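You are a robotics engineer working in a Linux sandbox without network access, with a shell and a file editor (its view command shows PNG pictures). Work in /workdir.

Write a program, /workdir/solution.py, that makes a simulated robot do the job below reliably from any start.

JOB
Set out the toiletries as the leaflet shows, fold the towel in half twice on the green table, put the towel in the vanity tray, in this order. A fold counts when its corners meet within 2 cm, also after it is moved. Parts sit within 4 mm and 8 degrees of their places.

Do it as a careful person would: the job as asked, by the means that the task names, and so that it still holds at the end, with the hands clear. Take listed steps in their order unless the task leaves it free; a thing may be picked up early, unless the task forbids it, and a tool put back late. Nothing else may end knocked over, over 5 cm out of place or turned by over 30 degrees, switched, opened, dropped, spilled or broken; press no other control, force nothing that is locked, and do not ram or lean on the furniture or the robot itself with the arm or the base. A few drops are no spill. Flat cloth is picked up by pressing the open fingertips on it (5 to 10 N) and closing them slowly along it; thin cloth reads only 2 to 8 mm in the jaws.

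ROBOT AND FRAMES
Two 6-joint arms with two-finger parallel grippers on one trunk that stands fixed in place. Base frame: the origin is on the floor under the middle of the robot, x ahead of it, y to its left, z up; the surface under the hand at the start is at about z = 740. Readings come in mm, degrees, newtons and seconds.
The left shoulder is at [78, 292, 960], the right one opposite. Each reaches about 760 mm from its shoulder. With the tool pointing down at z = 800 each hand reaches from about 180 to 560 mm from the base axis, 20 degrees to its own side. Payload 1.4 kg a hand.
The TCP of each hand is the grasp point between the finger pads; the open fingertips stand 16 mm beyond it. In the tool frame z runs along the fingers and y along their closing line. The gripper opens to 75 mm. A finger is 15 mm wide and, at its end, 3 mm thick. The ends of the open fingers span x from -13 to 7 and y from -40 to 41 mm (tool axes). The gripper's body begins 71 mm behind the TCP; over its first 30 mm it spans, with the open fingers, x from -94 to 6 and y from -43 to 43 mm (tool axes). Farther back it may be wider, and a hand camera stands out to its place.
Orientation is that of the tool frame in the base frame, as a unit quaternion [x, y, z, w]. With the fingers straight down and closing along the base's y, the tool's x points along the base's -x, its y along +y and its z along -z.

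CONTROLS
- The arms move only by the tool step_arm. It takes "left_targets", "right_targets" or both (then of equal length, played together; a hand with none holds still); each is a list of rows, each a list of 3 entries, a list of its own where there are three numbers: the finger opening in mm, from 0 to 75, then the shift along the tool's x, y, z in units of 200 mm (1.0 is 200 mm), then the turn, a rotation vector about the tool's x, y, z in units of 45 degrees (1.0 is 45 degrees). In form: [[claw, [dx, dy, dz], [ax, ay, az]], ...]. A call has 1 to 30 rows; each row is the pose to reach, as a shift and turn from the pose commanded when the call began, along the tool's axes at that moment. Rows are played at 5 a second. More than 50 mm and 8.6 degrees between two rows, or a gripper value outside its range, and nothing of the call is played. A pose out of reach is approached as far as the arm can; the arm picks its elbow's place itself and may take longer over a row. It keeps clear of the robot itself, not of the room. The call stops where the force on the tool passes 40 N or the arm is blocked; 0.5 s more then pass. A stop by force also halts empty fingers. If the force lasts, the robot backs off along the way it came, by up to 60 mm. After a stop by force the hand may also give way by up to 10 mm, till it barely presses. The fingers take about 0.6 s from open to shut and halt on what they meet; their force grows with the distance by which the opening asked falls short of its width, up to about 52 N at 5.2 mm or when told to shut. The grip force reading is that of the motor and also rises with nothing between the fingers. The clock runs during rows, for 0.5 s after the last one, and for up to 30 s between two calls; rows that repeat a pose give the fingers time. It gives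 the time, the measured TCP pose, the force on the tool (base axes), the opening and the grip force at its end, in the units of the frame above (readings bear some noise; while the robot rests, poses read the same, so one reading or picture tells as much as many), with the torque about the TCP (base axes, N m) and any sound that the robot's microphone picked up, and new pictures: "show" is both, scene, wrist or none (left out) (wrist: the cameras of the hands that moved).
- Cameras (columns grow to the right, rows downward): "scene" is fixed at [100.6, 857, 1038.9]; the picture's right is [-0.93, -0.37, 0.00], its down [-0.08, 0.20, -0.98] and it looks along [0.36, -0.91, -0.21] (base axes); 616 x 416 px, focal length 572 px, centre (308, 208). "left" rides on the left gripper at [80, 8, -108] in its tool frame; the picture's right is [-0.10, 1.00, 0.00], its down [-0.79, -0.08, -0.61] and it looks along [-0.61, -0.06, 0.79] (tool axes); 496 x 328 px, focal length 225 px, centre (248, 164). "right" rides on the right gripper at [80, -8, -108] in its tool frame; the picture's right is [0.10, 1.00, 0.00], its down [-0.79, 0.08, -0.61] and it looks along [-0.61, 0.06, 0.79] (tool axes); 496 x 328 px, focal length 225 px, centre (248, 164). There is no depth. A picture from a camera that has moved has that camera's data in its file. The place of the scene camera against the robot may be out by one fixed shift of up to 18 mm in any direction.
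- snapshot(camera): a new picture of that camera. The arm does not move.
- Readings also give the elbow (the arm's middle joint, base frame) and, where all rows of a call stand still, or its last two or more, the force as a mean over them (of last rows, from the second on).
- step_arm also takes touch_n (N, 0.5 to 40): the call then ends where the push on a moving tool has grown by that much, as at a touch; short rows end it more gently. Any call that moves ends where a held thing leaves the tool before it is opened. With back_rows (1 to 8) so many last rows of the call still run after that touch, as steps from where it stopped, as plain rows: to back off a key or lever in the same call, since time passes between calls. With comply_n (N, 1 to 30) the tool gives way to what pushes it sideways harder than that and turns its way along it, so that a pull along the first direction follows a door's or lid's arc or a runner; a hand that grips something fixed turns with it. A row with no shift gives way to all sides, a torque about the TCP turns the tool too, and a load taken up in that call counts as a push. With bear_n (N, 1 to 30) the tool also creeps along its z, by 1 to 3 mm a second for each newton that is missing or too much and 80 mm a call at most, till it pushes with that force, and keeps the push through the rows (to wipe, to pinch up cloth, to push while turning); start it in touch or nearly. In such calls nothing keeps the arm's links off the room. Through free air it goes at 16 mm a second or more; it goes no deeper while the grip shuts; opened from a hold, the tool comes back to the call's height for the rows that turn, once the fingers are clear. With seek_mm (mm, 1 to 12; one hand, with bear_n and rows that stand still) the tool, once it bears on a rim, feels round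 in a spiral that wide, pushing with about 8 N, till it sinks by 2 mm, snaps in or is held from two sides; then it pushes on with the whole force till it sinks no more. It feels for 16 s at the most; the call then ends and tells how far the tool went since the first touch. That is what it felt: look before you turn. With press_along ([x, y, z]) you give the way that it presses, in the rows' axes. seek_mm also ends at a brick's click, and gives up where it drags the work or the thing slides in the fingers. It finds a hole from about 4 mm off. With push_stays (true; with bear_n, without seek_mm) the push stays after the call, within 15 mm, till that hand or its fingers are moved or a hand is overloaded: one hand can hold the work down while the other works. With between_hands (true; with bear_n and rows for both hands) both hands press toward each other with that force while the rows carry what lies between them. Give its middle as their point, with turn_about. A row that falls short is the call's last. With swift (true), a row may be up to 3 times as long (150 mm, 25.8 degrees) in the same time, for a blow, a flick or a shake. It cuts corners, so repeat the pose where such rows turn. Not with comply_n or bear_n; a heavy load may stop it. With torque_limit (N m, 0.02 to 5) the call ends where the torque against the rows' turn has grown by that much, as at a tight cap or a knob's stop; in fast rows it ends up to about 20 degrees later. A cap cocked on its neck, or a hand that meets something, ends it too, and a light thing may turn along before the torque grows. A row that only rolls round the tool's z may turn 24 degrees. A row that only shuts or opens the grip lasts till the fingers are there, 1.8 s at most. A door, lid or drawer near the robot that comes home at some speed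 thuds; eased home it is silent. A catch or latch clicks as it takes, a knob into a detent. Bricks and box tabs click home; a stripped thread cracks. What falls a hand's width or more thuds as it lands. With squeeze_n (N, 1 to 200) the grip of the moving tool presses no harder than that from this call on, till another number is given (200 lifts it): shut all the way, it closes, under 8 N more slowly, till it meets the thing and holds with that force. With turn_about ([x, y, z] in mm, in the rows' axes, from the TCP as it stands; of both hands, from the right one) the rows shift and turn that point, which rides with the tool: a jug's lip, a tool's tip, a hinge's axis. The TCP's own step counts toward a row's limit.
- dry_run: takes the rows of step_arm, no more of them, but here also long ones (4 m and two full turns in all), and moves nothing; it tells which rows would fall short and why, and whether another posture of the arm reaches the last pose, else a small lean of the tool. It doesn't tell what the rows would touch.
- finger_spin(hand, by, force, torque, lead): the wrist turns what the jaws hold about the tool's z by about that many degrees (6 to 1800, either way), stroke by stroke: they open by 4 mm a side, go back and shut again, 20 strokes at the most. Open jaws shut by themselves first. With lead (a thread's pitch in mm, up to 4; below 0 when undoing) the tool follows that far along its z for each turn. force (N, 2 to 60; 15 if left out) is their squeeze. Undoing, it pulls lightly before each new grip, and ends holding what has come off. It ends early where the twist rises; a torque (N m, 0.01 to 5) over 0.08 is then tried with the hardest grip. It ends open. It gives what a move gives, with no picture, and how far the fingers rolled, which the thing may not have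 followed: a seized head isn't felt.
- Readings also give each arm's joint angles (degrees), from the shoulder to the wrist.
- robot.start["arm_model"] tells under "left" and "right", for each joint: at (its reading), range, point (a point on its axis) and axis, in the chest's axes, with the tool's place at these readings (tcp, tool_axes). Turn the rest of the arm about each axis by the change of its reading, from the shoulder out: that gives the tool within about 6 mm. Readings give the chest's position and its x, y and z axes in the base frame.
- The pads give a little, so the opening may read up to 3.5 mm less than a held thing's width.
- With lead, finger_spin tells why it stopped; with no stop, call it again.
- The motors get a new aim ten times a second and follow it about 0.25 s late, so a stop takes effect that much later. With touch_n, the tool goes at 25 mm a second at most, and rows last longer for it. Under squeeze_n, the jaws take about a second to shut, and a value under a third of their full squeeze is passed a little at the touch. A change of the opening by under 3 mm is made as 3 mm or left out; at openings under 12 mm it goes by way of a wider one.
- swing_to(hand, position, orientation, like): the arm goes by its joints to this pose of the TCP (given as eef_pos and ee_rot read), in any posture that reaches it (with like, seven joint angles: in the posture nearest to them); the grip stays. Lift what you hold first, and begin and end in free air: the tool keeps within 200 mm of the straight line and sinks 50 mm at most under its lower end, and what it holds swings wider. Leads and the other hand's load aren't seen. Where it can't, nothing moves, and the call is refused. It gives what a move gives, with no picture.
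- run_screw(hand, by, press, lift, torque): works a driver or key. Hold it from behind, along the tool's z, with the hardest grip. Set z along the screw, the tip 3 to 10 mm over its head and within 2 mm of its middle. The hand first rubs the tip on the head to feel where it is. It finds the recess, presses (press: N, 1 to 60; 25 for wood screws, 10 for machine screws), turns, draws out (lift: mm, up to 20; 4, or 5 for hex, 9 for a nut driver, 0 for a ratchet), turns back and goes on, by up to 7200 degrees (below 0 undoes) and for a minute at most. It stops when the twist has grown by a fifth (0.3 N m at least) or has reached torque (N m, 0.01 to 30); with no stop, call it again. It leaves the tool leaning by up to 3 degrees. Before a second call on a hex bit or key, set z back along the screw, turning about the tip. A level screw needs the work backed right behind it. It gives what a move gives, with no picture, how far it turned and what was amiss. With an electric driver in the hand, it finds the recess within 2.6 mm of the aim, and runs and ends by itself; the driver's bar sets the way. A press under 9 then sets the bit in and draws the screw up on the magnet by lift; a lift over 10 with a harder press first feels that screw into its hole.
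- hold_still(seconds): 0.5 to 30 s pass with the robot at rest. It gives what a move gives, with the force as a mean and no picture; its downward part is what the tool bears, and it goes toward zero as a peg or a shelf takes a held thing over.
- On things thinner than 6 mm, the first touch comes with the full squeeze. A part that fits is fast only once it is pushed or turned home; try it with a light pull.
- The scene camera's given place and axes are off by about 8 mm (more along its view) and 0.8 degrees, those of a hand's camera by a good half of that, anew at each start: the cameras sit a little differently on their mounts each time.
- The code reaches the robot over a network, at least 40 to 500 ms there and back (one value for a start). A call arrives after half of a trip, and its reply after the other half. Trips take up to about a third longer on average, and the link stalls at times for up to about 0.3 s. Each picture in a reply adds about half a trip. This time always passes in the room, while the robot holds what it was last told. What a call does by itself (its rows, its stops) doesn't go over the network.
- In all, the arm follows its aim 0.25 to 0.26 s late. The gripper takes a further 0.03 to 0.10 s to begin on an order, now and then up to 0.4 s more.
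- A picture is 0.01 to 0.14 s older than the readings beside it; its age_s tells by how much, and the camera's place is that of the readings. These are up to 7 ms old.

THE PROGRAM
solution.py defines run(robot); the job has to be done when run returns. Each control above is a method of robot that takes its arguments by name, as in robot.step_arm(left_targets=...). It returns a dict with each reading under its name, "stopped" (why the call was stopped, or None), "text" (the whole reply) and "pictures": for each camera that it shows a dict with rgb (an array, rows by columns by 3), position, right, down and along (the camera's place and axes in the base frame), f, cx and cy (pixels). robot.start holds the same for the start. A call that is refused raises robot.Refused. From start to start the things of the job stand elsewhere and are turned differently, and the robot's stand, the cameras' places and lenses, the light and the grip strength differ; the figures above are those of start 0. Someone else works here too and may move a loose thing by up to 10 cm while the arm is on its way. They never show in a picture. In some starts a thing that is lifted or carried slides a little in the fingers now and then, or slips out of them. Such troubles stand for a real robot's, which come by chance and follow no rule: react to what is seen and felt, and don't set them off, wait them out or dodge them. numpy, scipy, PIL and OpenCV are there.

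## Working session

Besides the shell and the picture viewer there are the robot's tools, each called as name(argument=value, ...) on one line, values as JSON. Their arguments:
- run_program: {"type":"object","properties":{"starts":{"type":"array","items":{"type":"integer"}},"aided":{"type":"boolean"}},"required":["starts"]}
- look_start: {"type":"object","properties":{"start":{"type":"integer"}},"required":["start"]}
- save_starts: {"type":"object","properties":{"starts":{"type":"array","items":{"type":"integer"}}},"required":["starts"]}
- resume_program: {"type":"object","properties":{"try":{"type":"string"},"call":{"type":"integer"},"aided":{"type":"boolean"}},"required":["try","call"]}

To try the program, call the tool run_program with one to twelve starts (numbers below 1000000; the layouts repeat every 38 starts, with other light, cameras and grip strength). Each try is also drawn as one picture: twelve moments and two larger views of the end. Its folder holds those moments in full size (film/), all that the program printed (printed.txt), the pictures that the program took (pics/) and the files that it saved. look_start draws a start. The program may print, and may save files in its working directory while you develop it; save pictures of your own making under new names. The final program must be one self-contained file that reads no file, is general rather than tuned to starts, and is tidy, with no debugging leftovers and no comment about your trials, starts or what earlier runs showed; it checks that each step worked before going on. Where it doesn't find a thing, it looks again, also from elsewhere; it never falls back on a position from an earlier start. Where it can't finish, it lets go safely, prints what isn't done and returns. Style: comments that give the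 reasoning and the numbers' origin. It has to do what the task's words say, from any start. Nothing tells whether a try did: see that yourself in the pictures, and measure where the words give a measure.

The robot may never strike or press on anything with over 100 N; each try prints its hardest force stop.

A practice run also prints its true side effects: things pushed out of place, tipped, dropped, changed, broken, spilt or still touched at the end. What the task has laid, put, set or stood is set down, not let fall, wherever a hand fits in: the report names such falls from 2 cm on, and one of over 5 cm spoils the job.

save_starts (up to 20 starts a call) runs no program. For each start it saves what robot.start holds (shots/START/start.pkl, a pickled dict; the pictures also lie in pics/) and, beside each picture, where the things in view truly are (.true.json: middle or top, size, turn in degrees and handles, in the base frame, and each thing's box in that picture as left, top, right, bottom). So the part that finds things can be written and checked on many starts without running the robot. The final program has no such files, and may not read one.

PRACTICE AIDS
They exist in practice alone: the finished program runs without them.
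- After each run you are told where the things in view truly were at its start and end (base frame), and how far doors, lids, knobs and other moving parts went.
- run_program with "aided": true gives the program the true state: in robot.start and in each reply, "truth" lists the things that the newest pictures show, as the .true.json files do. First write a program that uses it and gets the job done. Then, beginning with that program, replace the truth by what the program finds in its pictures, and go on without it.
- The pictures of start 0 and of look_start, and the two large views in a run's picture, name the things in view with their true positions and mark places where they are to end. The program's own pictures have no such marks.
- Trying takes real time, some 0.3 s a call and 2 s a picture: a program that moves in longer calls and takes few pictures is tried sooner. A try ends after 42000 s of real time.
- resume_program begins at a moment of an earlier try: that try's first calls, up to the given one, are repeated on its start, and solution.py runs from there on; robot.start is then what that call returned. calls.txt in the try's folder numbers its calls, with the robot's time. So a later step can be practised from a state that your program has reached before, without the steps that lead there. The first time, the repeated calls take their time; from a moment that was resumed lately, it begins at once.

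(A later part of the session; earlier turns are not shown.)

run_program(starts=[1,6,20,31,34,23,39,44,58,69,72,61], aided=true)

```text
start 1: the program ran to its end; ended at 259 s after 144 calls; force stops 0; side effects: none; picture: runs/016_start1/film.png
truly, at the start (base frame, mm): lotion bottle middle [430.0, 69.0, 779.0], turned 90.0 degrees; mouthwash bottle middle [443.0, -75.0, 779.0], turned 164.0 degrees; bath gel bottle middle [449.0, -278.0, 779.0], turned 85.0 degrees; dental kit middle [400.0, -146.0, 785.0], turned -89.0 degrees; wrapped soap middle [544.0, -404.0, 750.0], turned -158.0 degrees; towel middle [536.0, 372.0, 762.0], its own corners [[544.0, 408.0, 743.0], [600.0, 292.0, 743.0], [539.0, 264.0, 770.0], [454.0, 470.0, 743.0]], 30% lying open; green table top [730.0, 170.0, 740.0], turned -90.0 degrees; vanity tray top [620.0, -91.0, 746.0], turned -90.0 degrees; vanity tray middle [620.0, -125.0, 752.0], turned -90.0 degrees
truly, at the end (base frame, mm): lotion bottle middle [426.0, 46.0, 779.0], turned 90.0 degrees; mouthwash bottle middle [443.0, -75.0, 779.0], turned 164.0 degrees; bath gel bottle middle [449.0, -278.0, 779.0], turned 85.0 degrees; dental kit middle [400.0, -146.0, 785.0], turned -89.0 degrees; wrapped soap middle [544.0, -404.0, 750.0], turned -158.0 degrees; towel middle [512.0, 323.0, 751.0], its own corners [[504.0, 369.0, 759.0], [658.0, 252.0, 744.0], [380.0, 243.0, 743.0], [485.0, 334.0, 768.0]], 42% lying open; green table top [730.0, 170.0, 740.0], turned -90.0 degrees; vanity tray top [620.0, -91.0, 746.0], turned -90.0 degrees

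start 6: the program ran to its end; ended at 281 s after 173 calls; force stops 0; side effects: none; picture: runs/016_start6/film.png
truly, at the start (base frame, mm): lotion bottle middle [419.0, 54.0, 779.0], turned 118.0 degrees; mouthwash bottle middle [395.0, -52.0, 779.0], turned 39.0 degrees; bath gel bottle middle [389.0, -157.0, 779.0], turned 139.0 degrees; dental kit middle [361.0, -311.0, 785.0], turned 155.0 degrees; wrapped soap middle [481.0, -402.0, 750.0], turned -109.0 degrees; towel middle [566.0, 309.0, 762.0], its own corners [[571.0, 336.0, 743.0], [628.0, 226.0, 743.0], [555.0, 202.0, 773.0], [486.0, 399.0, 743.0]], 28% lying open; green table top [680.0, 120.0, 740.0], turned -90.0 degrees; vanity tray top [570.0, -141.0, 746.0], turned -90.0 degrees; vanity tray middle [570.0, -175.0, 752.0], turned -90.0 degrees
truly, at the end (base frame, mm): lotion bottle middle [404.0, 48.0, 779.0], turned 106.0 degrees; mouthwash bottle middle [395.0, -52.0, 779.0], turned 39.0 degrees; bath gel bottle middle [389.0, -157.0, 779.0], turned 139.0 degrees; dental kit middle [361.0, -311.0, 785.0], turned 155.0 degrees; wrapped soap middle [481.0, -402.0, 750.0], turned -109.0 degrees; towel middle [533.0, 172.0, 747.0], its own corners [[682.0, 91.0, 743.0], [685.0, 125.0, 743.0], [417.0, 60.0, 743.0], [534.0, 188.0, 754.0]], 51% lying open; green table top [680.0, 120.0, 740.0], turned -90.0 degrees; vanity tray top [570.0, -141.0, 746.0], turned -90.0 degrees; vanity tray middle [570.0, -175.0, 752.0], turned -90.0 degrees

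start 20: the program ran to its end; ended at 271 s after 169 calls; force stops 0; side effects: none; picture: runs/016_start20/film.png
truly, at the start (base frame, mm): lotion bottle middle [345.0, -52.0, 779.0], turned -56.0 degrees; mouthwash bottle middle [310.0, -337.0, 779.0], turned -49.0 degrees; bath gel bottle middle [333.0, -175.0, 779.0], turned 53.0 degrees; dental kit middle [319.0, -260.0, 785.0], turned 114.0 degrees; wrapped soap middle [366.0, -526.0, 750.0], turned -54.0 degrees; towel middle [447.0, 196.0, 763.0], its own corners [[444.0, 230.0, 743.0], [530.0, 156.0, 743.0], [480.0, 97.0, 760.0], [348.0, 262.0, 743.0]], 28% lying open; green table top [630.0, 20.0, 740.0], turned -90.0 degrees; vanity tray top [520.0, -241.0, 746.0], turned -90.0 degrees; vanity tray middle [520.0, -275.0, 752.0], turned -90.0 degrees
truly, at the end (base frame, mm): lotion bottle middle [284.0, -80.0, 779.0], turned -57.0 degrees; mouthwash bottle middle [310.0, -337.0, 779.0], turned -49.0 degrees; bath gel bottle middle [333.0, -175.0, 779.0], turned 53.0 degrees; dental kit middle [319.0, -260.0, 785.0], turned 114.0 degrees; wrapped soap middle [366.0, -526.0, 750.0], turned -54.0 degrees; towel middle [457.0, 118.0, 747.0], its own corners [[587.0, 13.0, 743.0], [595.0, 46.0, 746.0], [319.0, 29.0, 743.0], [467.0, 127.0, 753.0]], 51% lying open; green table top [630.0, 20.0, 740.0], turned -90.0 degrees; vanity tray top [520.0, -241.0, 746.0], turned -90.0 degrees; vanity tray middle [520.0, -275.0, 752.0], turned -90.0 degrees

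start 31: the program ran to its end; ended at 290 s after 172 calls; force stops 0; side effects: none; picture: runs/016_start31/film.png
truly, at the start (base frame, mm): lotion bottle middle [517.0, 27.0, 779.0], turned -21.0 degrees; mouthwash bottle middle [542.0, -401.0, 779.0], turned 62.0 degrees; bath gel bottle middle [430.0, 26.0, 779.0], turned -117.0 degrees; dental kit middle [383.0, -159.0, 785.0], turned 17.0 degrees; wrapped soap middle [356.0, -293.0, 750.0], turned 91.0 degrees; towel middle [517.0, 338.0, 760.0], its own corners [[536.0, 377.0, 743.0], [560.0, 254.0, 744.0], [473.0, 218.0, 743.0], [468.0, 454.0, 743.0]], 32% lying open; green table top [680.0, 120.0, 740.0], turned -90.0 degrees; vanity tray top [570.0, -141.0, 746.0], turned -90.0 degrees; vanity tray middle [570.0, -175.0, 752.0], turned -90.0 degrees
truly, at the end (base frame, mm): lotion bottle middle [508.0, -4.0, 755.0], turned -60.0 degrees; mouthwash bottle middle [542.0, -401.0, 779.0], turned 62.0 degrees; bath gel bottle middle [396.0, -15.0, 779.0], turned -96.0 degrees; dental kit middle [383.0, -159.0, 785.0], turned 17.0 degrees; wrapped soap middle [356.0, -293.0, 750.0], turned 91.0 degrees; towel middle [496.0, 125.0, 751.0], its own corners [[478.0, 171.0, 758.0], [642.0, 50.0, 743.0], [364.0, 32.0, 743.0], [468.0, 125.0, 777.0]], 43% lying open; green table top [680.0, 120.0, 740.0], turned -90.0 degrees; vanity tray top [570.0, -141.0, 746.0], turned -90.0 degrees; vanity tray middle [570.0, -175.0, 752.0], turned -90.0 degrees

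start 34: the program ran to its end; ended at 261 s after 157 calls; force stops 0; side effects: none; picture: runs/016_start34/film.png
truly, at the start (base frame, mm): lotion bottle middle [498.0, 31.0, 779.0], turned -170.0 degrees; mouthwash bottle middle [346.0, 171.0, 779.0], turned -61.0 degrees; bath gel bottle middle [416.0, 131.0, 779.0], turned 146.0 degrees; dental kit middle [448.0, 84.0, 785.0], turned 20.0 degrees; wrapped soap middle [630.0, -22.0, 750.0], turned -7.0 degrees; towel middle [227.0, 544.0, 760.0], its own corners [[207.0, 569.0, 743.0], [317.0, 527.0, 743.0], [287.0, 434.0, 745.0], [108.0, 564.0, 743.0]], 31% lying open; green table top [431.0, 530.0, 740.0], turned -45.0 degrees; vanity tray top [538.0, 268.0, 746.0], turned -45.0 degrees; vanity tray middle [562.0, 244.0, 752.0], turned -45.0 degrees; leaflet middle [693.0, 540.0, 873.0], turned -50.0 degrees
truly, at the end (base frame, mm): lotion bottle middle [498.0, 31.0, 779.0], turned -170.0 degrees; mouthwash bottle middle [346.0, 171.0, 779.0], turned -61.0 degrees; bath gel bottle middle [416.0, 131.0, 779.0], turned 146.0 degrees; dental kit middle [448.0, 84.0, 785.0], turned 20.0 degrees; wrapped soap middle [630.0, -22.0, 750.0], turned -7.0 degrees; towel middle [393.0, 480.0, 747.0], its own corners [[562.0, 498.0, 756.0], [544.0, 511.0, 744.0], [345.0, 317.0, 743.0], [406.0, 497.0, 754.0]], 51% lying open; green table top [431.0, 530.0, 740.0], turned -45.0 degrees; vanity tray top [538.0, 268.0, 746.0], turned -45.0 degrees

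start 23: the program ran to its end; ended at 354 s after 218 calls; force stops 0; side effects: none; picture: runs/016_start23/film.png
truly, at the start (base frame, mm): lotion bottle middle [308.0, 37.0, 779.0], turned 128.0 degrees; mouthwash bottle middle [266.0, -391.0, 779.0], turned 173.0 degrees; bath gel bottle middle [288.0, -279.0, 779.0], turned 34.0 degrees; dental kit middle [292.0, -184.0, 785.0], turned 89.0 degrees; wrapped soap middle [342.0, -373.0, 750.0], turned -21.0 degrees; towel middle [373.0, 190.0, 763.0], its own corners [[360.0, 222.0, 743.0], [464.0, 166.0, 744.0], [421.0, 100.0, 769.0], [254.0, 226.0, 743.0]], 28% lying open; green table top [580.0, 120.0, 740.0], turned -90.0 degrees; vanity tray top [470.0, -141.0, 746.0], turned -90.0 degrees; vanity tray middle [470.0, -175.0, 752.0], turned -90.0 degrees
truly, at the end (base frame, mm): lotion bottle middle [308.0, 37.0, 779.0], turned 128.0 degrees; mouthwash bottle middle [266.0, -391.0, 779.0], turned 173.0 degrees; bath gel bottle middle [288.0, -279.0, 779.0], turned 34.0 degrees; dental kit middle [292.0, -184.0, 785.0], turned 89.0 degrees; wrapped soap middle [342.0, -373.0, 750.0], turned -21.0 degrees; towel middle [460.0, 179.0, 751.0], its own corners [[465.0, 227.0, 758.0], [613.0, 115.0, 746.0], [340.0, 72.0, 743.0], [440.0, 195.0, 784.0]], 43% lying open; green table top [580.0, 120.0, 740.0], turned -90.0 degrees; vanity tray top [470.0, -141.0, 746.0], turned -90.0 degrees; vanity tray middle [470.0, -175.0, 752.0], turned -90.0 degrees

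start 39: the program ran to its end; ended at 384 s after 191 calls; force stops 0; side effects: none; picture: runs/016_start39/film.png
truly, at the start (base frame, mm): lotion bottle middle [430.0, 69.0, 779.0], turned 90.0 degrees; mouthwash bottle middle [443.0, -75.0, 779.0], turned 164.0 degrees; bath gel bottle middle [449.0, -278.0, 779.0], turned 85.0 degrees; dental kit middle [400.0, -146.0, 785.0], turned -89.0 degrees; wrapped soap middle [544.0, -404.0, 750.0], turned -158.0 degrees; towel middle [536.0, 372.0, 762.0], its own corners [[544.0, 408.0, 743.0], [600.0, 292.0, 743.0], [539.0, 264.0, 770.0], [454.0, 470.0, 743.0]], 30% lying open; green table top [730.0, 170.0, 740.0], turned -90.0 degrees; vanity tray top [620.0, -91.0, 746.0], turned -90.0 degrees; vanity tray middle [620.0, -125.0, 752.0], turned -90.0 degrees
truly, at the end (base frame, mm): lotion bottle middle [430.0, 69.0, 779.0], turned 90.0 degrees; mouthwash bottle middle [443.0, -75.0, 779.0], turned 164.0 degrees; bath gel bottle middle [449.0, -278.0, 779.0], turned 85.0 degrees; dental kit middle [400.0, -146.0, 785.0], turned -89.0 degrees; wrapped soap middle [544.0, -404.0, 750.0], turned -158.0 degrees; towel middle [534.0, 167.0, 750.0], its own corners [[588.0, 190.0, 754.0], [672.0, 95.0, 746.0], [398.0, 85.0, 743.0], [552.0, 201.0, 762.0]], 42% lying open; green table top [730.0, 170.0, 740.0], turned -90.0 degrees; vanity tray top [620.0, -91.0, 746.0], turned -90.0 degrees

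start 44: the program ran to its end; ended at 416 s after 208 calls; force stops 0; side effects: none; picture: runs/016_start44/film.png
truly, at the start (base frame, mm): lotion bottle middle [419.0, 54.0, 779.0], turned 118.0 degrees; mouthwash bottle middle [395.0, -52.0, 779.0], turned 39.0 degrees; bath gel bottle middle [389.0, -157.0, 779.0], turned 139.0 degrees; dental kit middle [361.0, -311.0, 785.0], turned 155.0 degrees; wrapped soap middle [481.0, -402.0, 750.0], turned -109.0 degrees; towel middle [566.0, 309.0, 762.0], its own corners [[571.0, 336.0, 743.0], [628.0, 226.0, 743.0], [555.0, 202.0, 773.0], [486.0, 399.0, 743.0]], 28% lying open; green table top [680.0, 120.0, 740.0], turned -90.0 degrees; vanity tray top [570.0, -141.0, 746.0], turned -90.0 degrees; vanity tray middle [570.0, -175.0, 752.0], turned -90.0 degrees
truly, at the end (base frame, mm): lotion bottle middle [419.0, 54.0, 779.0], turned 118.0 degrees; mouthwash bottle middle [395.0, -52.0, 779.0], turned 39.0 degrees; bath gel bottle middle [389.0, -157.0, 779.0], turned 139.0 degrees; dental kit middle [361.0, -311.0, 785.0], turned 155.0 degrees; wrapped soap middle [481.0, -402.0, 750.0], turned -109.0 degrees; towel middle [514.0, 208.0, 747.0], its own corners [[655.0, 113.0, 743.0], [654.0, 139.0, 746.0], [380.0, 115.0, 743.0], [518.0, 218.0, 754.0]], 51% lying open; green table top [680.0, 120.0, 740.0], turned -90.0 degrees; vanity tray top [570.0, -141.0, 746.0], turned -90.0 degrees; vanity tray middle [570.0, -175.0, 752.0], turned -90.0 degrees

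start 58: the program ran to its end; ended at 324 s after 172 calls; force stops 0; side effects: none; picture: runs/016_start58/film.png
truly, at the start (base frame, mm): lotion bottle middle [345.0, -52.0, 779.0], turned -56.0 degrees; mouthwash bottle middle [310.0, -337.0, 779.0], turned -49.0 degrees; bath gel bottle middle [333.0, -175.0, 779.0], turned 53.0 degrees; dental kit middle [319.0, -260.0, 785.0], turned 114.0 degrees; wrapped soap middle [366.0, -526.0, 750.0], turned -54.0 degrees; towel middle [447.0, 196.0, 763.0], its own corners [[444.0, 230.0, 743.0], [530.0, 156.0, 743.0], [480.0, 97.0, 760.0], [348.0, 262.0, 743.0]], 28% lying open; green table top [630.0, 20.0, 740.0], turned -90.0 degrees; vanity tray top [520.0, -241.0, 746.0], turned -90.0 degrees; vanity tray middle [520.0, -275.0, 752.0], turned -90.0 degrees
truly, at the end (base frame, mm): lotion bottle middle [315.0, -61.0, 779.0], turned -57.0 degrees; mouthwash bottle middle [310.0, -337.0, 779.0], turned -49.0 degrees; bath gel bottle middle [333.0, -175.0, 779.0], turned 53.0 degrees; dental kit middle [319.0, -260.0, 785.0], turned 114.0 degrees; wrapped soap middle [366.0, -526.0, 750.0], turned -54.0 degrees; towel middle [453.0, 69.0, 749.0], its own corners [[473.0, 66.0, 764.0], [586.0, -23.0, 743.0], [311.0, -13.0, 743.0], [470.0, 80.0, 756.0]], 47% lying open; green table top [630.0, 20.0, 740.0], turned -90.0 degrees; vanity tray top [520.0, -241.0, 746.0], turned -90.0 degrees; vanity tray middle [520.0, -275.0, 752.0], turned -90.0 degrees

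start 69: the program ran to its end; ended at 482 s after 278 calls; force stops 0; side effects: none; picture: runs/016_start69/film.png
truly, at the start (base frame, mm): lotion bottle middle [517.0, 27.0, 779.0], turned -21.0 degrees; mouthwash bottle middle [542.0, -401.0, 779.0], turned 62.0 degrees; bath gel bottle middle [430.0, 26.0, 779.0], turned -117.0 degrees; dental kit middle [383.0, -159.0, 785.0], turned 17.0 degrees; wrapped soap middle [356.0, -293.0, 750.0], turned 91.0 degrees; towel middle [517.0, 338.0, 760.0], its own corners [[536.0, 377.0, 743.0], [560.0, 254.0, 744.0], [473.0, 218.0, 743.0], [468.0, 454.0, 743.0]], 32% lying open; green table top [680.0, 120.0, 740.0], turned -90.0 degrees; vanity tray top [570.0, -141.0, 746.0], turned -90.0 degrees; vanity tray middle [570.0, -175.0, 752.0], turned -90.0 degrees
truly, at the end (base frame, mm): lotion bottle middle [405.0, 11.0, 779.0], turned -20.0 degrees; mouthwash bottle middle [542.0, -401.0, 779.0], turned 62.0 degrees; bath gel bottle middle [372.0, 44.0, 755.0], turned 114.0 degrees; dental kit middle [383.0, -159.0, 785.0], turned 17.0 degrees; wrapped soap middle [356.0, -293.0, 750.0], turned 91.0 degrees; towel middle [522.0, 237.0, 750.0], its own corners [[509.0, 279.0, 754.0], [666.0, 156.0, 743.0], [390.0, 140.0, 743.0], [532.0, 201.0, 754.0]], 46% lying open; green table top [680.0, 120.0, 740.0], turned -90.0 degrees; vanity tray top [570.0, -141.0, 746.0], turned -90.0 degrees; vanity tray middle [570.0, -175.0, 752.0], turned -90.0 degrees

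start 72: the program ran to its end; ended at 548 s after 277 calls; force stops 0; side effects: none; picture: runs/016_start72/film.png
truly, at the start (base frame, mm): lotion bottle middle [498.0, 31.0, 779.0], turned -170.0 degrees; mouthwash bottle middle [346.0, 171.0, 779.0], turned -61.0 degrees; bath gel bottle middle [416.0, 131.0, 779.0], turned 146.0 degrees; dental kit middle [448.0, 84.0, 785.0], turned 20.0 degrees; wrapped soap middle [630.0, -22.0, 750.0], turned -7.0 degrees; towel middle [227.0, 544.0, 760.0], its own corners [[207.0, 569.0, 743.0], [317.0, 527.0, 743.0], [287.0, 434.0, 745.0], [108.0, 564.0, 743.0]], 31% lying open; green table top [431.0, 530.0, 740.0], turned -45.0 degrees; vanity tray top [538.0, 268.0, 746.0], turned -45.0 degrees; vanity tray middle [562.0, 244.0, 752.0], turned -45.0 degrees
truly, at the end (base frame, mm): lotion bottle middle [498.0, 31.0, 779.0], turned -170.0 degrees; mouthwash bottle middle [346.0, 171.0, 779.0], turned -61.0 degrees; bath gel bottle middle [416.0, 131.0, 779.0], turned 146.0 degrees; dental kit middle [448.0, 84.0, 785.0], turned 20.0 degrees; wrapped soap middle [630.0, -22.0, 750.0], turned -7.0 degrees; towel middle [234.0, 641.0, 743.0], its own corners [[128.0, 851.0, 743.0], [473.0, 667.0, 743.0], [340.0, 436.0, 743.0], [0.0, 610.0, 743.0]], 99% lying open; green table top [431.0, 530.0, 740.0], turned -45.0 degrees
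 run
    try: _run(_Logged(robot))
         ~~~~^^^^^^^^^^^^^^^^
  File "solution.py", line 1051, in run
    o, F = T.spread()
           ~~~~~~~~^^
  File "solution.py", line 985, in spread
    raise Failure("the towel could not be spread out")
<run_path>.Failure: the towel could not be spread out

start 61: the program ran to its end; ended at 565 s after 271 calls; force stops 0; side effects: none; picture: runs/016_start61/film.png
truly, at the start (base frame, mm): lotion bottle middle [308.0, 37.0, 779.0], turned 128.0 degrees; mouthwash bottle middle [266.0, -391.0, 779.0], turned 173.0 degrees; bath gel bottle middle [288.0, -279.0, 779.0], turned 34.0 degrees; dental kit middle [292.0, -184.0, 785.0], turned 89.0 degrees; wrapped soap middle [342.0, -373.0, 750.0], turned -21.0 degrees; towel middle [373.0, 190.0, 763.0], its own corners [[360.0, 222.0, 743.0], [464.0, 166.0, 744.0], [421.0, 100.0, 769.0], [254.0, 226.0, 743.0]], 28% lying open; green table top [580.0, 120.0, 740.0], turned -90.0 degrees; vanity tray top [470.0, -141.0, 746.0], turned -90.0 degrees; vanity tray middle [470.0, -175.0, 752.0], turned -90.0 degrees
truly, at the end (base frame, mm): lotion bottle middle [308.0, 37.0, 779.0], turned 128.0 degrees; mouthwash bottle middle [266.0, -391.0, 779.0], turned 173.0 degrees; bath gel bottle middle [288.0, -279.0, 779.0], turned 34.0 degrees; dental kit middle [292.0, -184.0, 785.0], turned 89.0 degrees; wrapped soap middle [342.0, -373.0, 750.0], turned -21.0 degrees; towel middle [453.0, 135.0, 749.0], its own corners [[470.0, 126.0, 755.0], [573.0, 31.0, 743.0], [303.0, 75.0, 743.0], [465.0, 127.0, 770.0]], 47% lying open; green table top [580.0, 120.0, 740.0], turned -90.0 degrees; vanity tray top [470.0, -141.0, 746.0], turned -90.0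 degrees; vanity tray middle [470.0, -175.0, 752.0], turned -90.0 degrees
```

```bash
cd /workdir; for d in runs/016_*; do echo $d $(grep -h " shot " $d/notes.txt | awk '{printf "%s ", $5}') $(tail -1 $d/notes.txt); done
```

```text
runs/016_start1 0.33 0.57 0.97 1.01 1.02 0.44 [144] real 426.24 cpu 7.86
runs/016_start20 0.29 0.52 0.72 0.93 1.00 0.98 0.99 0.51 [169] real 419.12 cpu 8.60
runs/016_start23 0.30 0.30 0.31 0.32 0.52 0.76 0.82 0.86 1.00 1.03 0.43 [218] real 575.66 cpu 11.12
runs/016_start31 0.36 0.55 0.70 0.93 0.93 1.05 1.02 0.44 [172] real 481.45 cpu 9.84
runs/016_start34 0.34 0.71 0.75 0.94 0.94 1.02 0.53 [157] real 432.98 cpu 8.08
runs/016_start39 0.34 0.54 0.64 0.82 0.94 0.94 0.97 1.02 0.46 [191] real 706.38 cpu 10.04
runs/016_start44 0.31 0.40 0.51 0.64 0.88 0.98 0.98 0.98 1.00 0.51 [208] real 821.52 cpu 10.68
runs/016_start58 0.31 0.50 0.79 0.99 0.99 0.99 0.49 [172] real 548.14 cpu 8.52
runs/016_start6 0.31 0.48 0.81 0.98 1.00 1.03 1.02 0.54 [173] real 435.39 cpu 9.65
runs/016_start61 0.29 0.32 0.38 0.51 0.67 0.69 0.75 0.91 0.92 0.88 1.00 0.97 1.01 0.48 [271] real 1184.82 cpu 13.22
runs/016_start69 0.36 0.53 0.66 0.63 0.77 0.92 0.93 0.91 0.93 0.92 0.90 0.91 1.00 0.47 [278] real 919.45 cpu 14.70
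runs/016_start72 0.34 0.58 0.71 0.81 0.89 0.92 0.90 0.92 0.93 0.96 0.97 0.98 0.97 0.99 [277] real 1082.86 cpu 14.13
```

```bash
cd /workdir && ls && wc -l src/*.py && cat src/00_head.py src/10_arm.py
```

```text
both.py
build.py
col0.py
col1.py
col2.py
ed.py
exp
kin.py
ks.py
lay.py
mont.py
pics
rm0.py
rp.py
runs
shots
shots.py
solution.py
src
st0.py
start0
summ.py
t1.py
tip0.py
tip1.py
tr0.py
tr1.pkl
tr1.py
tr2.pkl
tr2.py
tr3.py
tr4.py
v
   84 src/00_head.py
  277 src/10_arm.py
   86 src/20_view.py
  269 src/30_tray.py
  132 src/40_room.py
  192 src/60_towel.py
  126 src/dev.py
 1166 total
"""Set out the toiletries, fold the towel twice and lay it in the vanity tray.

Lengths are in mm and angles in degrees, in the base frame unless said otherwise.
"""
import cv2
import numpy as np
from scipy import ndimage
from scipy.spatial.transform import Rotation

TABLE_Z = 740.0
UP = np.array([0.0, 0.0, 1.0])
OPEN = 75.0
TIP = 16.0  # the fingertips stand this far beyond the TCP


class Failure(Exception):
    """A step did not work."""


class Slipped(Failure):
    """The hand has lost what it held."""


# ---------------------------------------------------------------- geometry

def turn(degrees):
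    """Rotation matrices for rotation vectors."""
    return Rotation.from_rotvec(np.radians(degrees)).as_matrix()


def turn_of(matrix):
    """Rotation vectors for rotation matrices."""
    return np.degrees(Rotation.from_matrix(matrix).as_rotvec())


def tool(yaw, pitch=0.0, roll=0.0):
    """Tool axes. With no pitch the fingers point down and the camera looks
    toward `yaw`; pitch swings the fingertips out that way."""
    angles = np.stack(np.broadcast_arrays(yaw, -np.asarray(pitch), roll), -1)
    return Rotation.from_euler("ZYX", angles, degrees=True).as_matrix() @ np.diag([-1.0, 1.0, -1.0])


def heading(yaw):
    """Level unit vectors."""
    yaw = np.radians(yaw)
    return np.stack([np.cos(yaw), np.sin(yaw), 0 * yaw], -1)


def bearing(v):
    return np.degrees(np.arctan2(v[..., 1], v[..., 0]))


def wrap(angle, period=360.0):
    return (angle + period / 2) % period - period / 2


def norm(v):
    return np.linalg.norm(v, axis=-1)


def unit(v):
    return v / (norm(v)[..., None] + 1e-9)


def at(xy, z):
    """The given points, moved to height z."""
    xy = np.asarray(xy, float)[..., :2]
    return np.concatenate([xy, np.broadcast_to(z, xy.shape[:-1])[..., None]], -1)


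def grid(*axes):
    return np.stack(np.meshgrid(*axes, indexing="ij"), -1)


def between(rows, places):
    """Rows read off at fractional places."""
    return np.stack([np.interp(places, np.arange(len(rows)), column) for column in np.transpose(rows)], -1)


def apply(R, v):
    """R @ v for stacks of matrices and vectors."""
    return np.einsum("...ij,...j->...i", R, v)


# ---------------------------------------------------------------- the arms

# A joint trails its command by this much, as friction holds it against its soft drive.
DRAG = np.array([0.28, 0.7, 0.65, 0.65, 0.42, 0.38])
# The drives' stiffness, N mm per degree.
STIFFNESS = np.array([1300.0, 1300.0, 1300.0, 250.0, 250.0, 250.0])
# Half the play between motor and link. Gravity takes it up in the three pitch joints.
PLAY = np.array([0.12, 0.0, 0.0, 0.0, 0.08, 0.0])
# Hand drawn in before its own shoulder, fingers down, high over the table.
PARKED = np.array([0.0, 2.0, 98.0, 80.0, 90.0, 0.0])
# The corners of the open fingertips that stand highest in a hand picture (tool axes).
TIP_MARKS = np.array([[7.0, -39.25, 14.0], [7.0, 39.25, 14.0]])


class Arm:
    """Kinematics of one arm, as read and as calibrated, and its present state."""

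    def __init__(self, name, start):
        model, picture = start["arm_model"][name], start["pictures"][name]
        chest, axes = np.array(start["chest position"]), np.array(start["chest axes"])
        self.name = name
        self.joints = [i for i, axis in enumerate(model["axis"]) if np.any(axis)]
        self.q0 = np.array(model["at"])[self.joints]
        self.low, self.high = np.array(model["range"])[self.joints].T
        self.points = np.array(model["point"])[self.joints] @ axes + chest
        self.axes = unit(np.array(model["axis"])[self.joints] @ axes)
        self.p0 = np.array(model["tcp"]) @ axes + chest
        self.R0 = turn(turn_of((np.array(model["tool_axes"]) @ axes).T))
        self.eye = self.R0.T @ (picture["position"] - self.p0)
        self.eye_axes = self.R0.T @ camera_axes(picture)
        self.base = self.points[0]
        # Joint offsets (6), shift of the whole arm (3), the camera's turn (3) and shift (3) on its mount.
        self.errors = np.zeros(15)
        self.q = self.q0.copy()
        self.command = self.q0.copy()
        self.slack = np.zeros(6)
        self.gap = self.opening = OPEN  # as asked and as read
        self.force = np.zeros(3)
        self.white = table_colour(picture["rgb"])

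    def chain(self, q):
        """TCP, tool axes, joint points and joint axes for rows of joint angles."""
        q = np.atleast_2d(q)
        R, t, points, axes = np.tile(np.eye(3), (len(q), 1, 1)), 0.0, [], []
        for i in range(6):
            points.append(R @ self.points[i] + t)
            axes.append(R @ self.axes[i])
            R = R @ turn(np.outer(q[:, i] - self.q0[i], self.axes[i]))
            t = points[i] - R @ self.points[i]
        return R @ self.p0 + t, R @ self.R0, np.stack(points, 1), np.stack(axes, 1)

    def jacobian(self, q):
        """Shift of the TCP and turn of the tool per degree of each joint."""
        p, _, points, axes = self.chain(q)
        return np.concatenate([np.radians(np.cross(axes, p[:, None] - points)), axes], 2).transpose(0, 2, 1)

    def lean(self, q):
        """What to add to the commands for each newton that the hand is to press down."""
        return -np.degrees(self.jacobian(q)[:, 2]) / STIFFNESS

    def pose(self, q=None):
        """Where the hand truly is at these motor angles (by default, now)."""
        q = self.q + self.slack if q is None else q
        links = q + self.errors[:6]
        links[..., 1] += 0.25 * np.sin(np.radians(q[..., 1]))  # the arm bends as it leans out
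        p, R = self.chain(links)[:2]
        p = p + self.errors[6:9]
        return (p, R) if q.ndim > 1 else (p[0], R[0])

    def mount(self):
        """The camera's true place and axes in the tool frame."""
        return self.eye + self.errors[12:], turn(self.errors[9:12]) @ self.eye_axes

    def camera(self, p, R):
        eye, axes = self.mount()
        return p + R @ eye, R @ axes

    def solve(self, p, R, seed=None, margin=2.0):
        """Motor angles that truly bring the hand to the poses, and whether they do."""
        single = np.ndim(p) == 1 and np.ndim(R) == 2
        n = max(len(np.atleast_2d(p)), R.size // 9)
        p, R = np.broadcast_to(p, (n, 3)), np.broadcast_to(R, (n, 3, 3))
        if seed is None:
            seed = np.tile([0.0, 25.0, 80.0, 50.0, 90.0, 0.0], (n, 1))
            azimuth = bearing(p + R @ [-44.0, 0.0, -167.0] - self.base)  # of the wrist's middle
            seed[:, 0] = self.axes[0, 2] * azimuth
            seed[:, 5] = self.axes[0, 2] * wrap(azimuth + 90 - bearing(R[:, :, 1]))
        q, miss = self.converge(np.broadcast_to(seed, (n, 6)), p, R, 3.0, margin)
        reached = miss < 0.5
        if not reached.all():  # then the place matters more than the tilt
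            q[~reached] = self.converge(q[~reached], p[~reached], R[~reached], 0.3, margin)[0]
        return (q[0], reached[0]) if single else (q, reached)

    def converge(self, q, p, R, mm_per_degree, margin):
        """Damped Newton steps within the joints' ranges. Returns the angles and what they miss by."""
        weight = np.repeat([1, mm_per_degree], 3)
        low, high = self.low + margin, self.high - margin
        low[2] = 20 + margin  # the elbow is straight at 14 degrees
        for _ in range(14):
            now_p, now_R = self.pose(q)
            miss = np.c_[p - now_p, turn_of(R @ now_R.transpose(0, 2, 1))] * weight
            if np.abs(miss).max() < 0.01:
                break
            J = self.jacobian(q + self.errors[:6]) * weight[:, None]
            for _ in range(2):  # the second time without the joints that push against their stops
                Jt = J.transpose(0, 2, 1)
                step = np.linalg.solve(Jt @ J + 0.02 * np.eye(6), Jt @ miss[..., None])[..., 0]
                J = J * ~(((q <= low) & (step < 0)) | ((q >= high) & (step > 0)))[:, None]
            q = np.clip(q + step / np.maximum(1, np.abs(step).max(1, keepdims=True) / 25), low, high)
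        return np.array(q), norm(miss)

    def read(self, reply):
        """Take over a reply. Joints are read to 0.1 degrees, a millimetre at the
        hand; the finer reading of the TCP sharpens them."""
        q = np.array(reply[self.name + "_joint angles"])[self.joints]
        J = self.jacobian(q)[0, :3]
        miss = reply[self.name + "_eef_pos"] - self.chain(q)[0][0]
        self.follow(q + np.linalg.solve(J.T @ J + 10 * np.eye(6), J.T @ miss))
        self.opening = reply[self.name + "_finger_gap"]
        self.force = np.array(reply[self.name + "_wrist_force"])

    def follow(self, q):
        self.slack = np.clip(self.slack - (q - self.q), -PLAY, PLAY)
        self.q = q


def hand_balls(gap):
    """Balls (x, y, z, radius in tool axes) that fill out the fingers, the gripper and its camera."""
    finger = [(0, 2, 10, 6), (0, 4, -5, 7), (-14, 4, -5, 7), (-3, 7, -24, 11), (-26, 7, -24, 11),
              (-8, 11, -50, 16), (-40, 10, -52, 16), (-78, 8, -62, 16)]
    balls = [(x, side * (gap / 2 + y), z, r) for x, y, z, r in finger for side in (-1, 1)]
    balls += [(x, y, -84, 22) for x in (-16, -44, -74) for y in (-24, 24)]
    balls += [(-44, 0, -130, 38), (-44, 0, -185, 38), (-100, 0, -185, 48),
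              (10, 0, -120, 10), (35, 0, -120, 10), (60, 0, -120, 10), (88, 0, -118, 22)]
    return np.array(balls, float)


class Body:
    """Moves the arms and takes their pictures."""

    def __init__(self, robot):
        self.robot = robot
        self.left, self.right = self.arms = [Arm(name, robot.start) for name in ("left", "right")]

    def call(self, control, **arguments):
        reply = getattr(self.robot, control)(**arguments)
        for arm in self.arms:
            arm.read(reply)
        return reply

    def anchor(self, arm):
        """Rows count from the commanded pose, which no reading gives. Command the present pose
        outright, so that it is known from here on."""
        p, R = self.chain_pose(arm)
        like = np.zeros(7)
        like[arm.joints] = arm.command = arm.q.copy()
        try:
            self.call("swing_to", hand=arm.name, position=p.tolist(),
                      orientation=Rotation.from_matrix(R).as_quat().tolist(), like=like.tolist())
        except self.robot.Refused as refusal:  #dbg
            note("anchor refused", refusal)  #dbg
        except self.robot.Refused:
            pass  # the reading is then the best guess

    @staticmethod
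    def chain_pose(arm):
        p, R = arm.chain(arm.q)[:2]
        return p[0], R[0]

    def play(self, tracks, **options):
        """Send rows of commanded joint angles and openings, {arm: (angles, gaps)}."""
        tracks = split_long_rows(tracks)
        for first in range(0, max(len(angles) for angles, _ in tracks.values()), 30):
            targets = {}
            for arm, (angles, gaps) in tracks.items():
                angles, gaps = angles[first:first + 30], gaps[first:first + 30]
                p, R = arm.chain(np.r_[[arm.command], angles])[:2]
                shifts, turns = (p[1:] - p[0]) @ R[0] / 200, turn_of(R[0].T @ R[1:]) / 45
                targets[arm.name + "_targets"] = [[float(np.clip(g, 0, OPEN)), s.tolist(), t.tolist()]
                                                  for g, s, t in zip(gaps, shifts, turns)]
            reply = self.call("step_arm", **targets, **options)
            for arm, (angles, _) in tracks.items():
                arm.command, arm.gap = angles[:first + 30][-1], targets[arm.name + "_targets"][-1][0]
            if reply["stopped"]:
                note("STOPPED", reply["stopped"])  #dbg
                for arm in tracks:
                    self.anchor(arm)
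                raise (Slipped if "left the tool" in reply["stopped"] else Failure)(reply["stopped"])

    def track(self, tracks, press=0.0, **options):
        """Lead the joints along rows of angles, commanding each ahead by its drag."""
        commands = {}
        for arm, (angles, gaps) in tracks.items():
            lead, leads = np.clip(arm.command - arm.q, -DRAG, DRAG), []
            for q in angles:
                lead = np.clip(lead + 12 * (q - arm.q), -DRAG, DRAG)
                leads.append(lead)
                arm.follow(q)
            commands[arm] = (angles + leads + press * arm.lean(angles), gaps)
        self.play(commands, **options)

    def move_all(self, paths, speed=150.0, **options):
        """Move hands together in straight lines through {arm: [(p, R) or (p, R, gap), ...]}."""
        knots, spans = {}, 1e-3
        for arm, path in paths.items():
            p, R = (np.array([now] + [knot[i] for knot in path]) for i, now in enumerate(arm.pose()))
            gaps = [arm.gap]
            for knot in path:
                gaps.append(knot[2] if len(knot) > 2 else gaps[-1])
            turns = turn_of(R[1:] @ R[:-1].transpose(0, 2, 1))
            knots[arm] = p, R, turns, gaps
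            spans = np.maximum(spans, np.maximum(norm(np.diff(p, axis=0)) / speed, norm(turns) / 30))
        share = timing(spans)
        leg = np.minimum(share.astype(int), len(spans) - 1)
        part = (share - leg)[:, None]
        tracks = {}
        for arm, (p, R, turns, gaps) in knots.items():
            angles, reached = arm.solve(p[leg] + part * (p[leg + 1] - p[leg]), turn(part * turns[leg]) @ R[leg], arm.q)
            if norm(arm.pose(angles)[0] - p[leg] - part * (p[leg + 1] - p[leg])).max() > 2: note("unreached rows", arm.name, int((~reached).sum()), len(reached), p[-1])  #dbg
            tracks[arm] = angles, np.interp(share, np.arange(len(gaps)), gaps)
        self.track(tracks, **options)

    def move(self, arm, *path, **options):
        self.move_all({arm: path}, **options)

    def swing(self, goals, speed=190.0):
        """Move by the joints to {arm: angles}, or through rows of them. That stays in reach all the way."""
        stops, spans = {arm: np.vstack([arm.q, q]) for arm, q in goals.items()}, 1e-3
        for arm, q in stops.items():
            p, R = arm.pose(between(q, np.linspace(0, len(q) - 1, 10 * len(q) - 9)))
            steps = np.maximum(norm(np.diff(p, axis=0)) / speed, norm(turn_of(R[1:] @ R[:-1].transpose(0, 2, 1))) / 32)
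            spans = np.maximum(spans, 10 * steps.reshape(-1, 10).max(1))
        self.track({arm: (between(q, timing(spans)), arm.gap) for arm, q in stops.items()})

    def settle(self, arm, p, R, within=(0.7, 0.7, 1.5), tries=4):
        """Nudge the joints until the readings put the hand at the pose."""
        goal = arm.solve(p, R, arm.q)[0]
        for _ in range(tries):
            if norm((arm.pose()[0] - p) / within) < 1:
                break
            miss, lead = goal - arm.q - arm.slack, arm.command - arm.q
            way = np.sign(miss)
            # A joint that is already being pulled the right way needs only that much more.
            pull = way * np.maximum(way * lead, 0.85 * DRAG)
            command = np.where(np.abs(miss) > 0.04, goal + way * PLAY + pull, arm.q + 0.8 * lead)
            self.play({arm: (command[None], arm.gap)})

    def grip(self, arm, gap, rows=1, press=0.0, **options):
        """Work the fingers, over that many rows, with the arm at rest or first made to press down (N)."""
        gaps = np.r_[[arm.gap] * (2 if press else 0), np.linspace(arm.gap, gap, rows + 1)[1:]]
        leans = np.outer(np.linspace(0.7, 1, len(gaps)), press * arm.lean(arm.q))
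        self.play({arm: (arm.command + leans, gaps)}, **options)

    def look(self, arm):
        return View(arm, self.robot.snapshot(camera=arm.name)["pictures"][arm.name])


def split_long_rows(tracks):
    """Put in rows wherever a step would come near the limit of 50 mm and 8.6 degrees."""
    rows, parts = {}, 1
    for arm, (angles, gaps) in tracks.items():
        rows[arm] = np.c_[np.r_[[arm.command], angles], np.r_[arm.gap, np.broadcast_to(gaps, len(angles))]]
        p, R = arm.chain(rows[arm][:, :6])[:2]
        sizes = np.maximum(norm(np.diff(p, axis=0)) / 48, norm(turn_of(R[1:] @ R[:-1].transpose(0, 2, 1))) / 7.6)
        parts = np.maximum(parts, np.ceil(sizes).astype(int))
    for arm, r in rows.items():
        rows[arm] = np.concatenate([np.linspace(a, b, n + 1)[1:] for a, b, n in zip(r, r[1:], parts)])
    return {arm: (r[:, :6], r[:, 6]) for arm, r in rows.items()}


def timing(spans):
    """How far along legs of these durations (s) each row is, easing in and out over two rows."""
    ends = np.r_[0, np.cumsum(spans)]
    steps = np.convolve(np.ones(int(np.ceil(5 * ends[-1]))), [1, 2, 1])
    return np.interp(np.cumsum(steps) / steps.sum() * ends[-1], ends, np.arange(len(ends)))
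```

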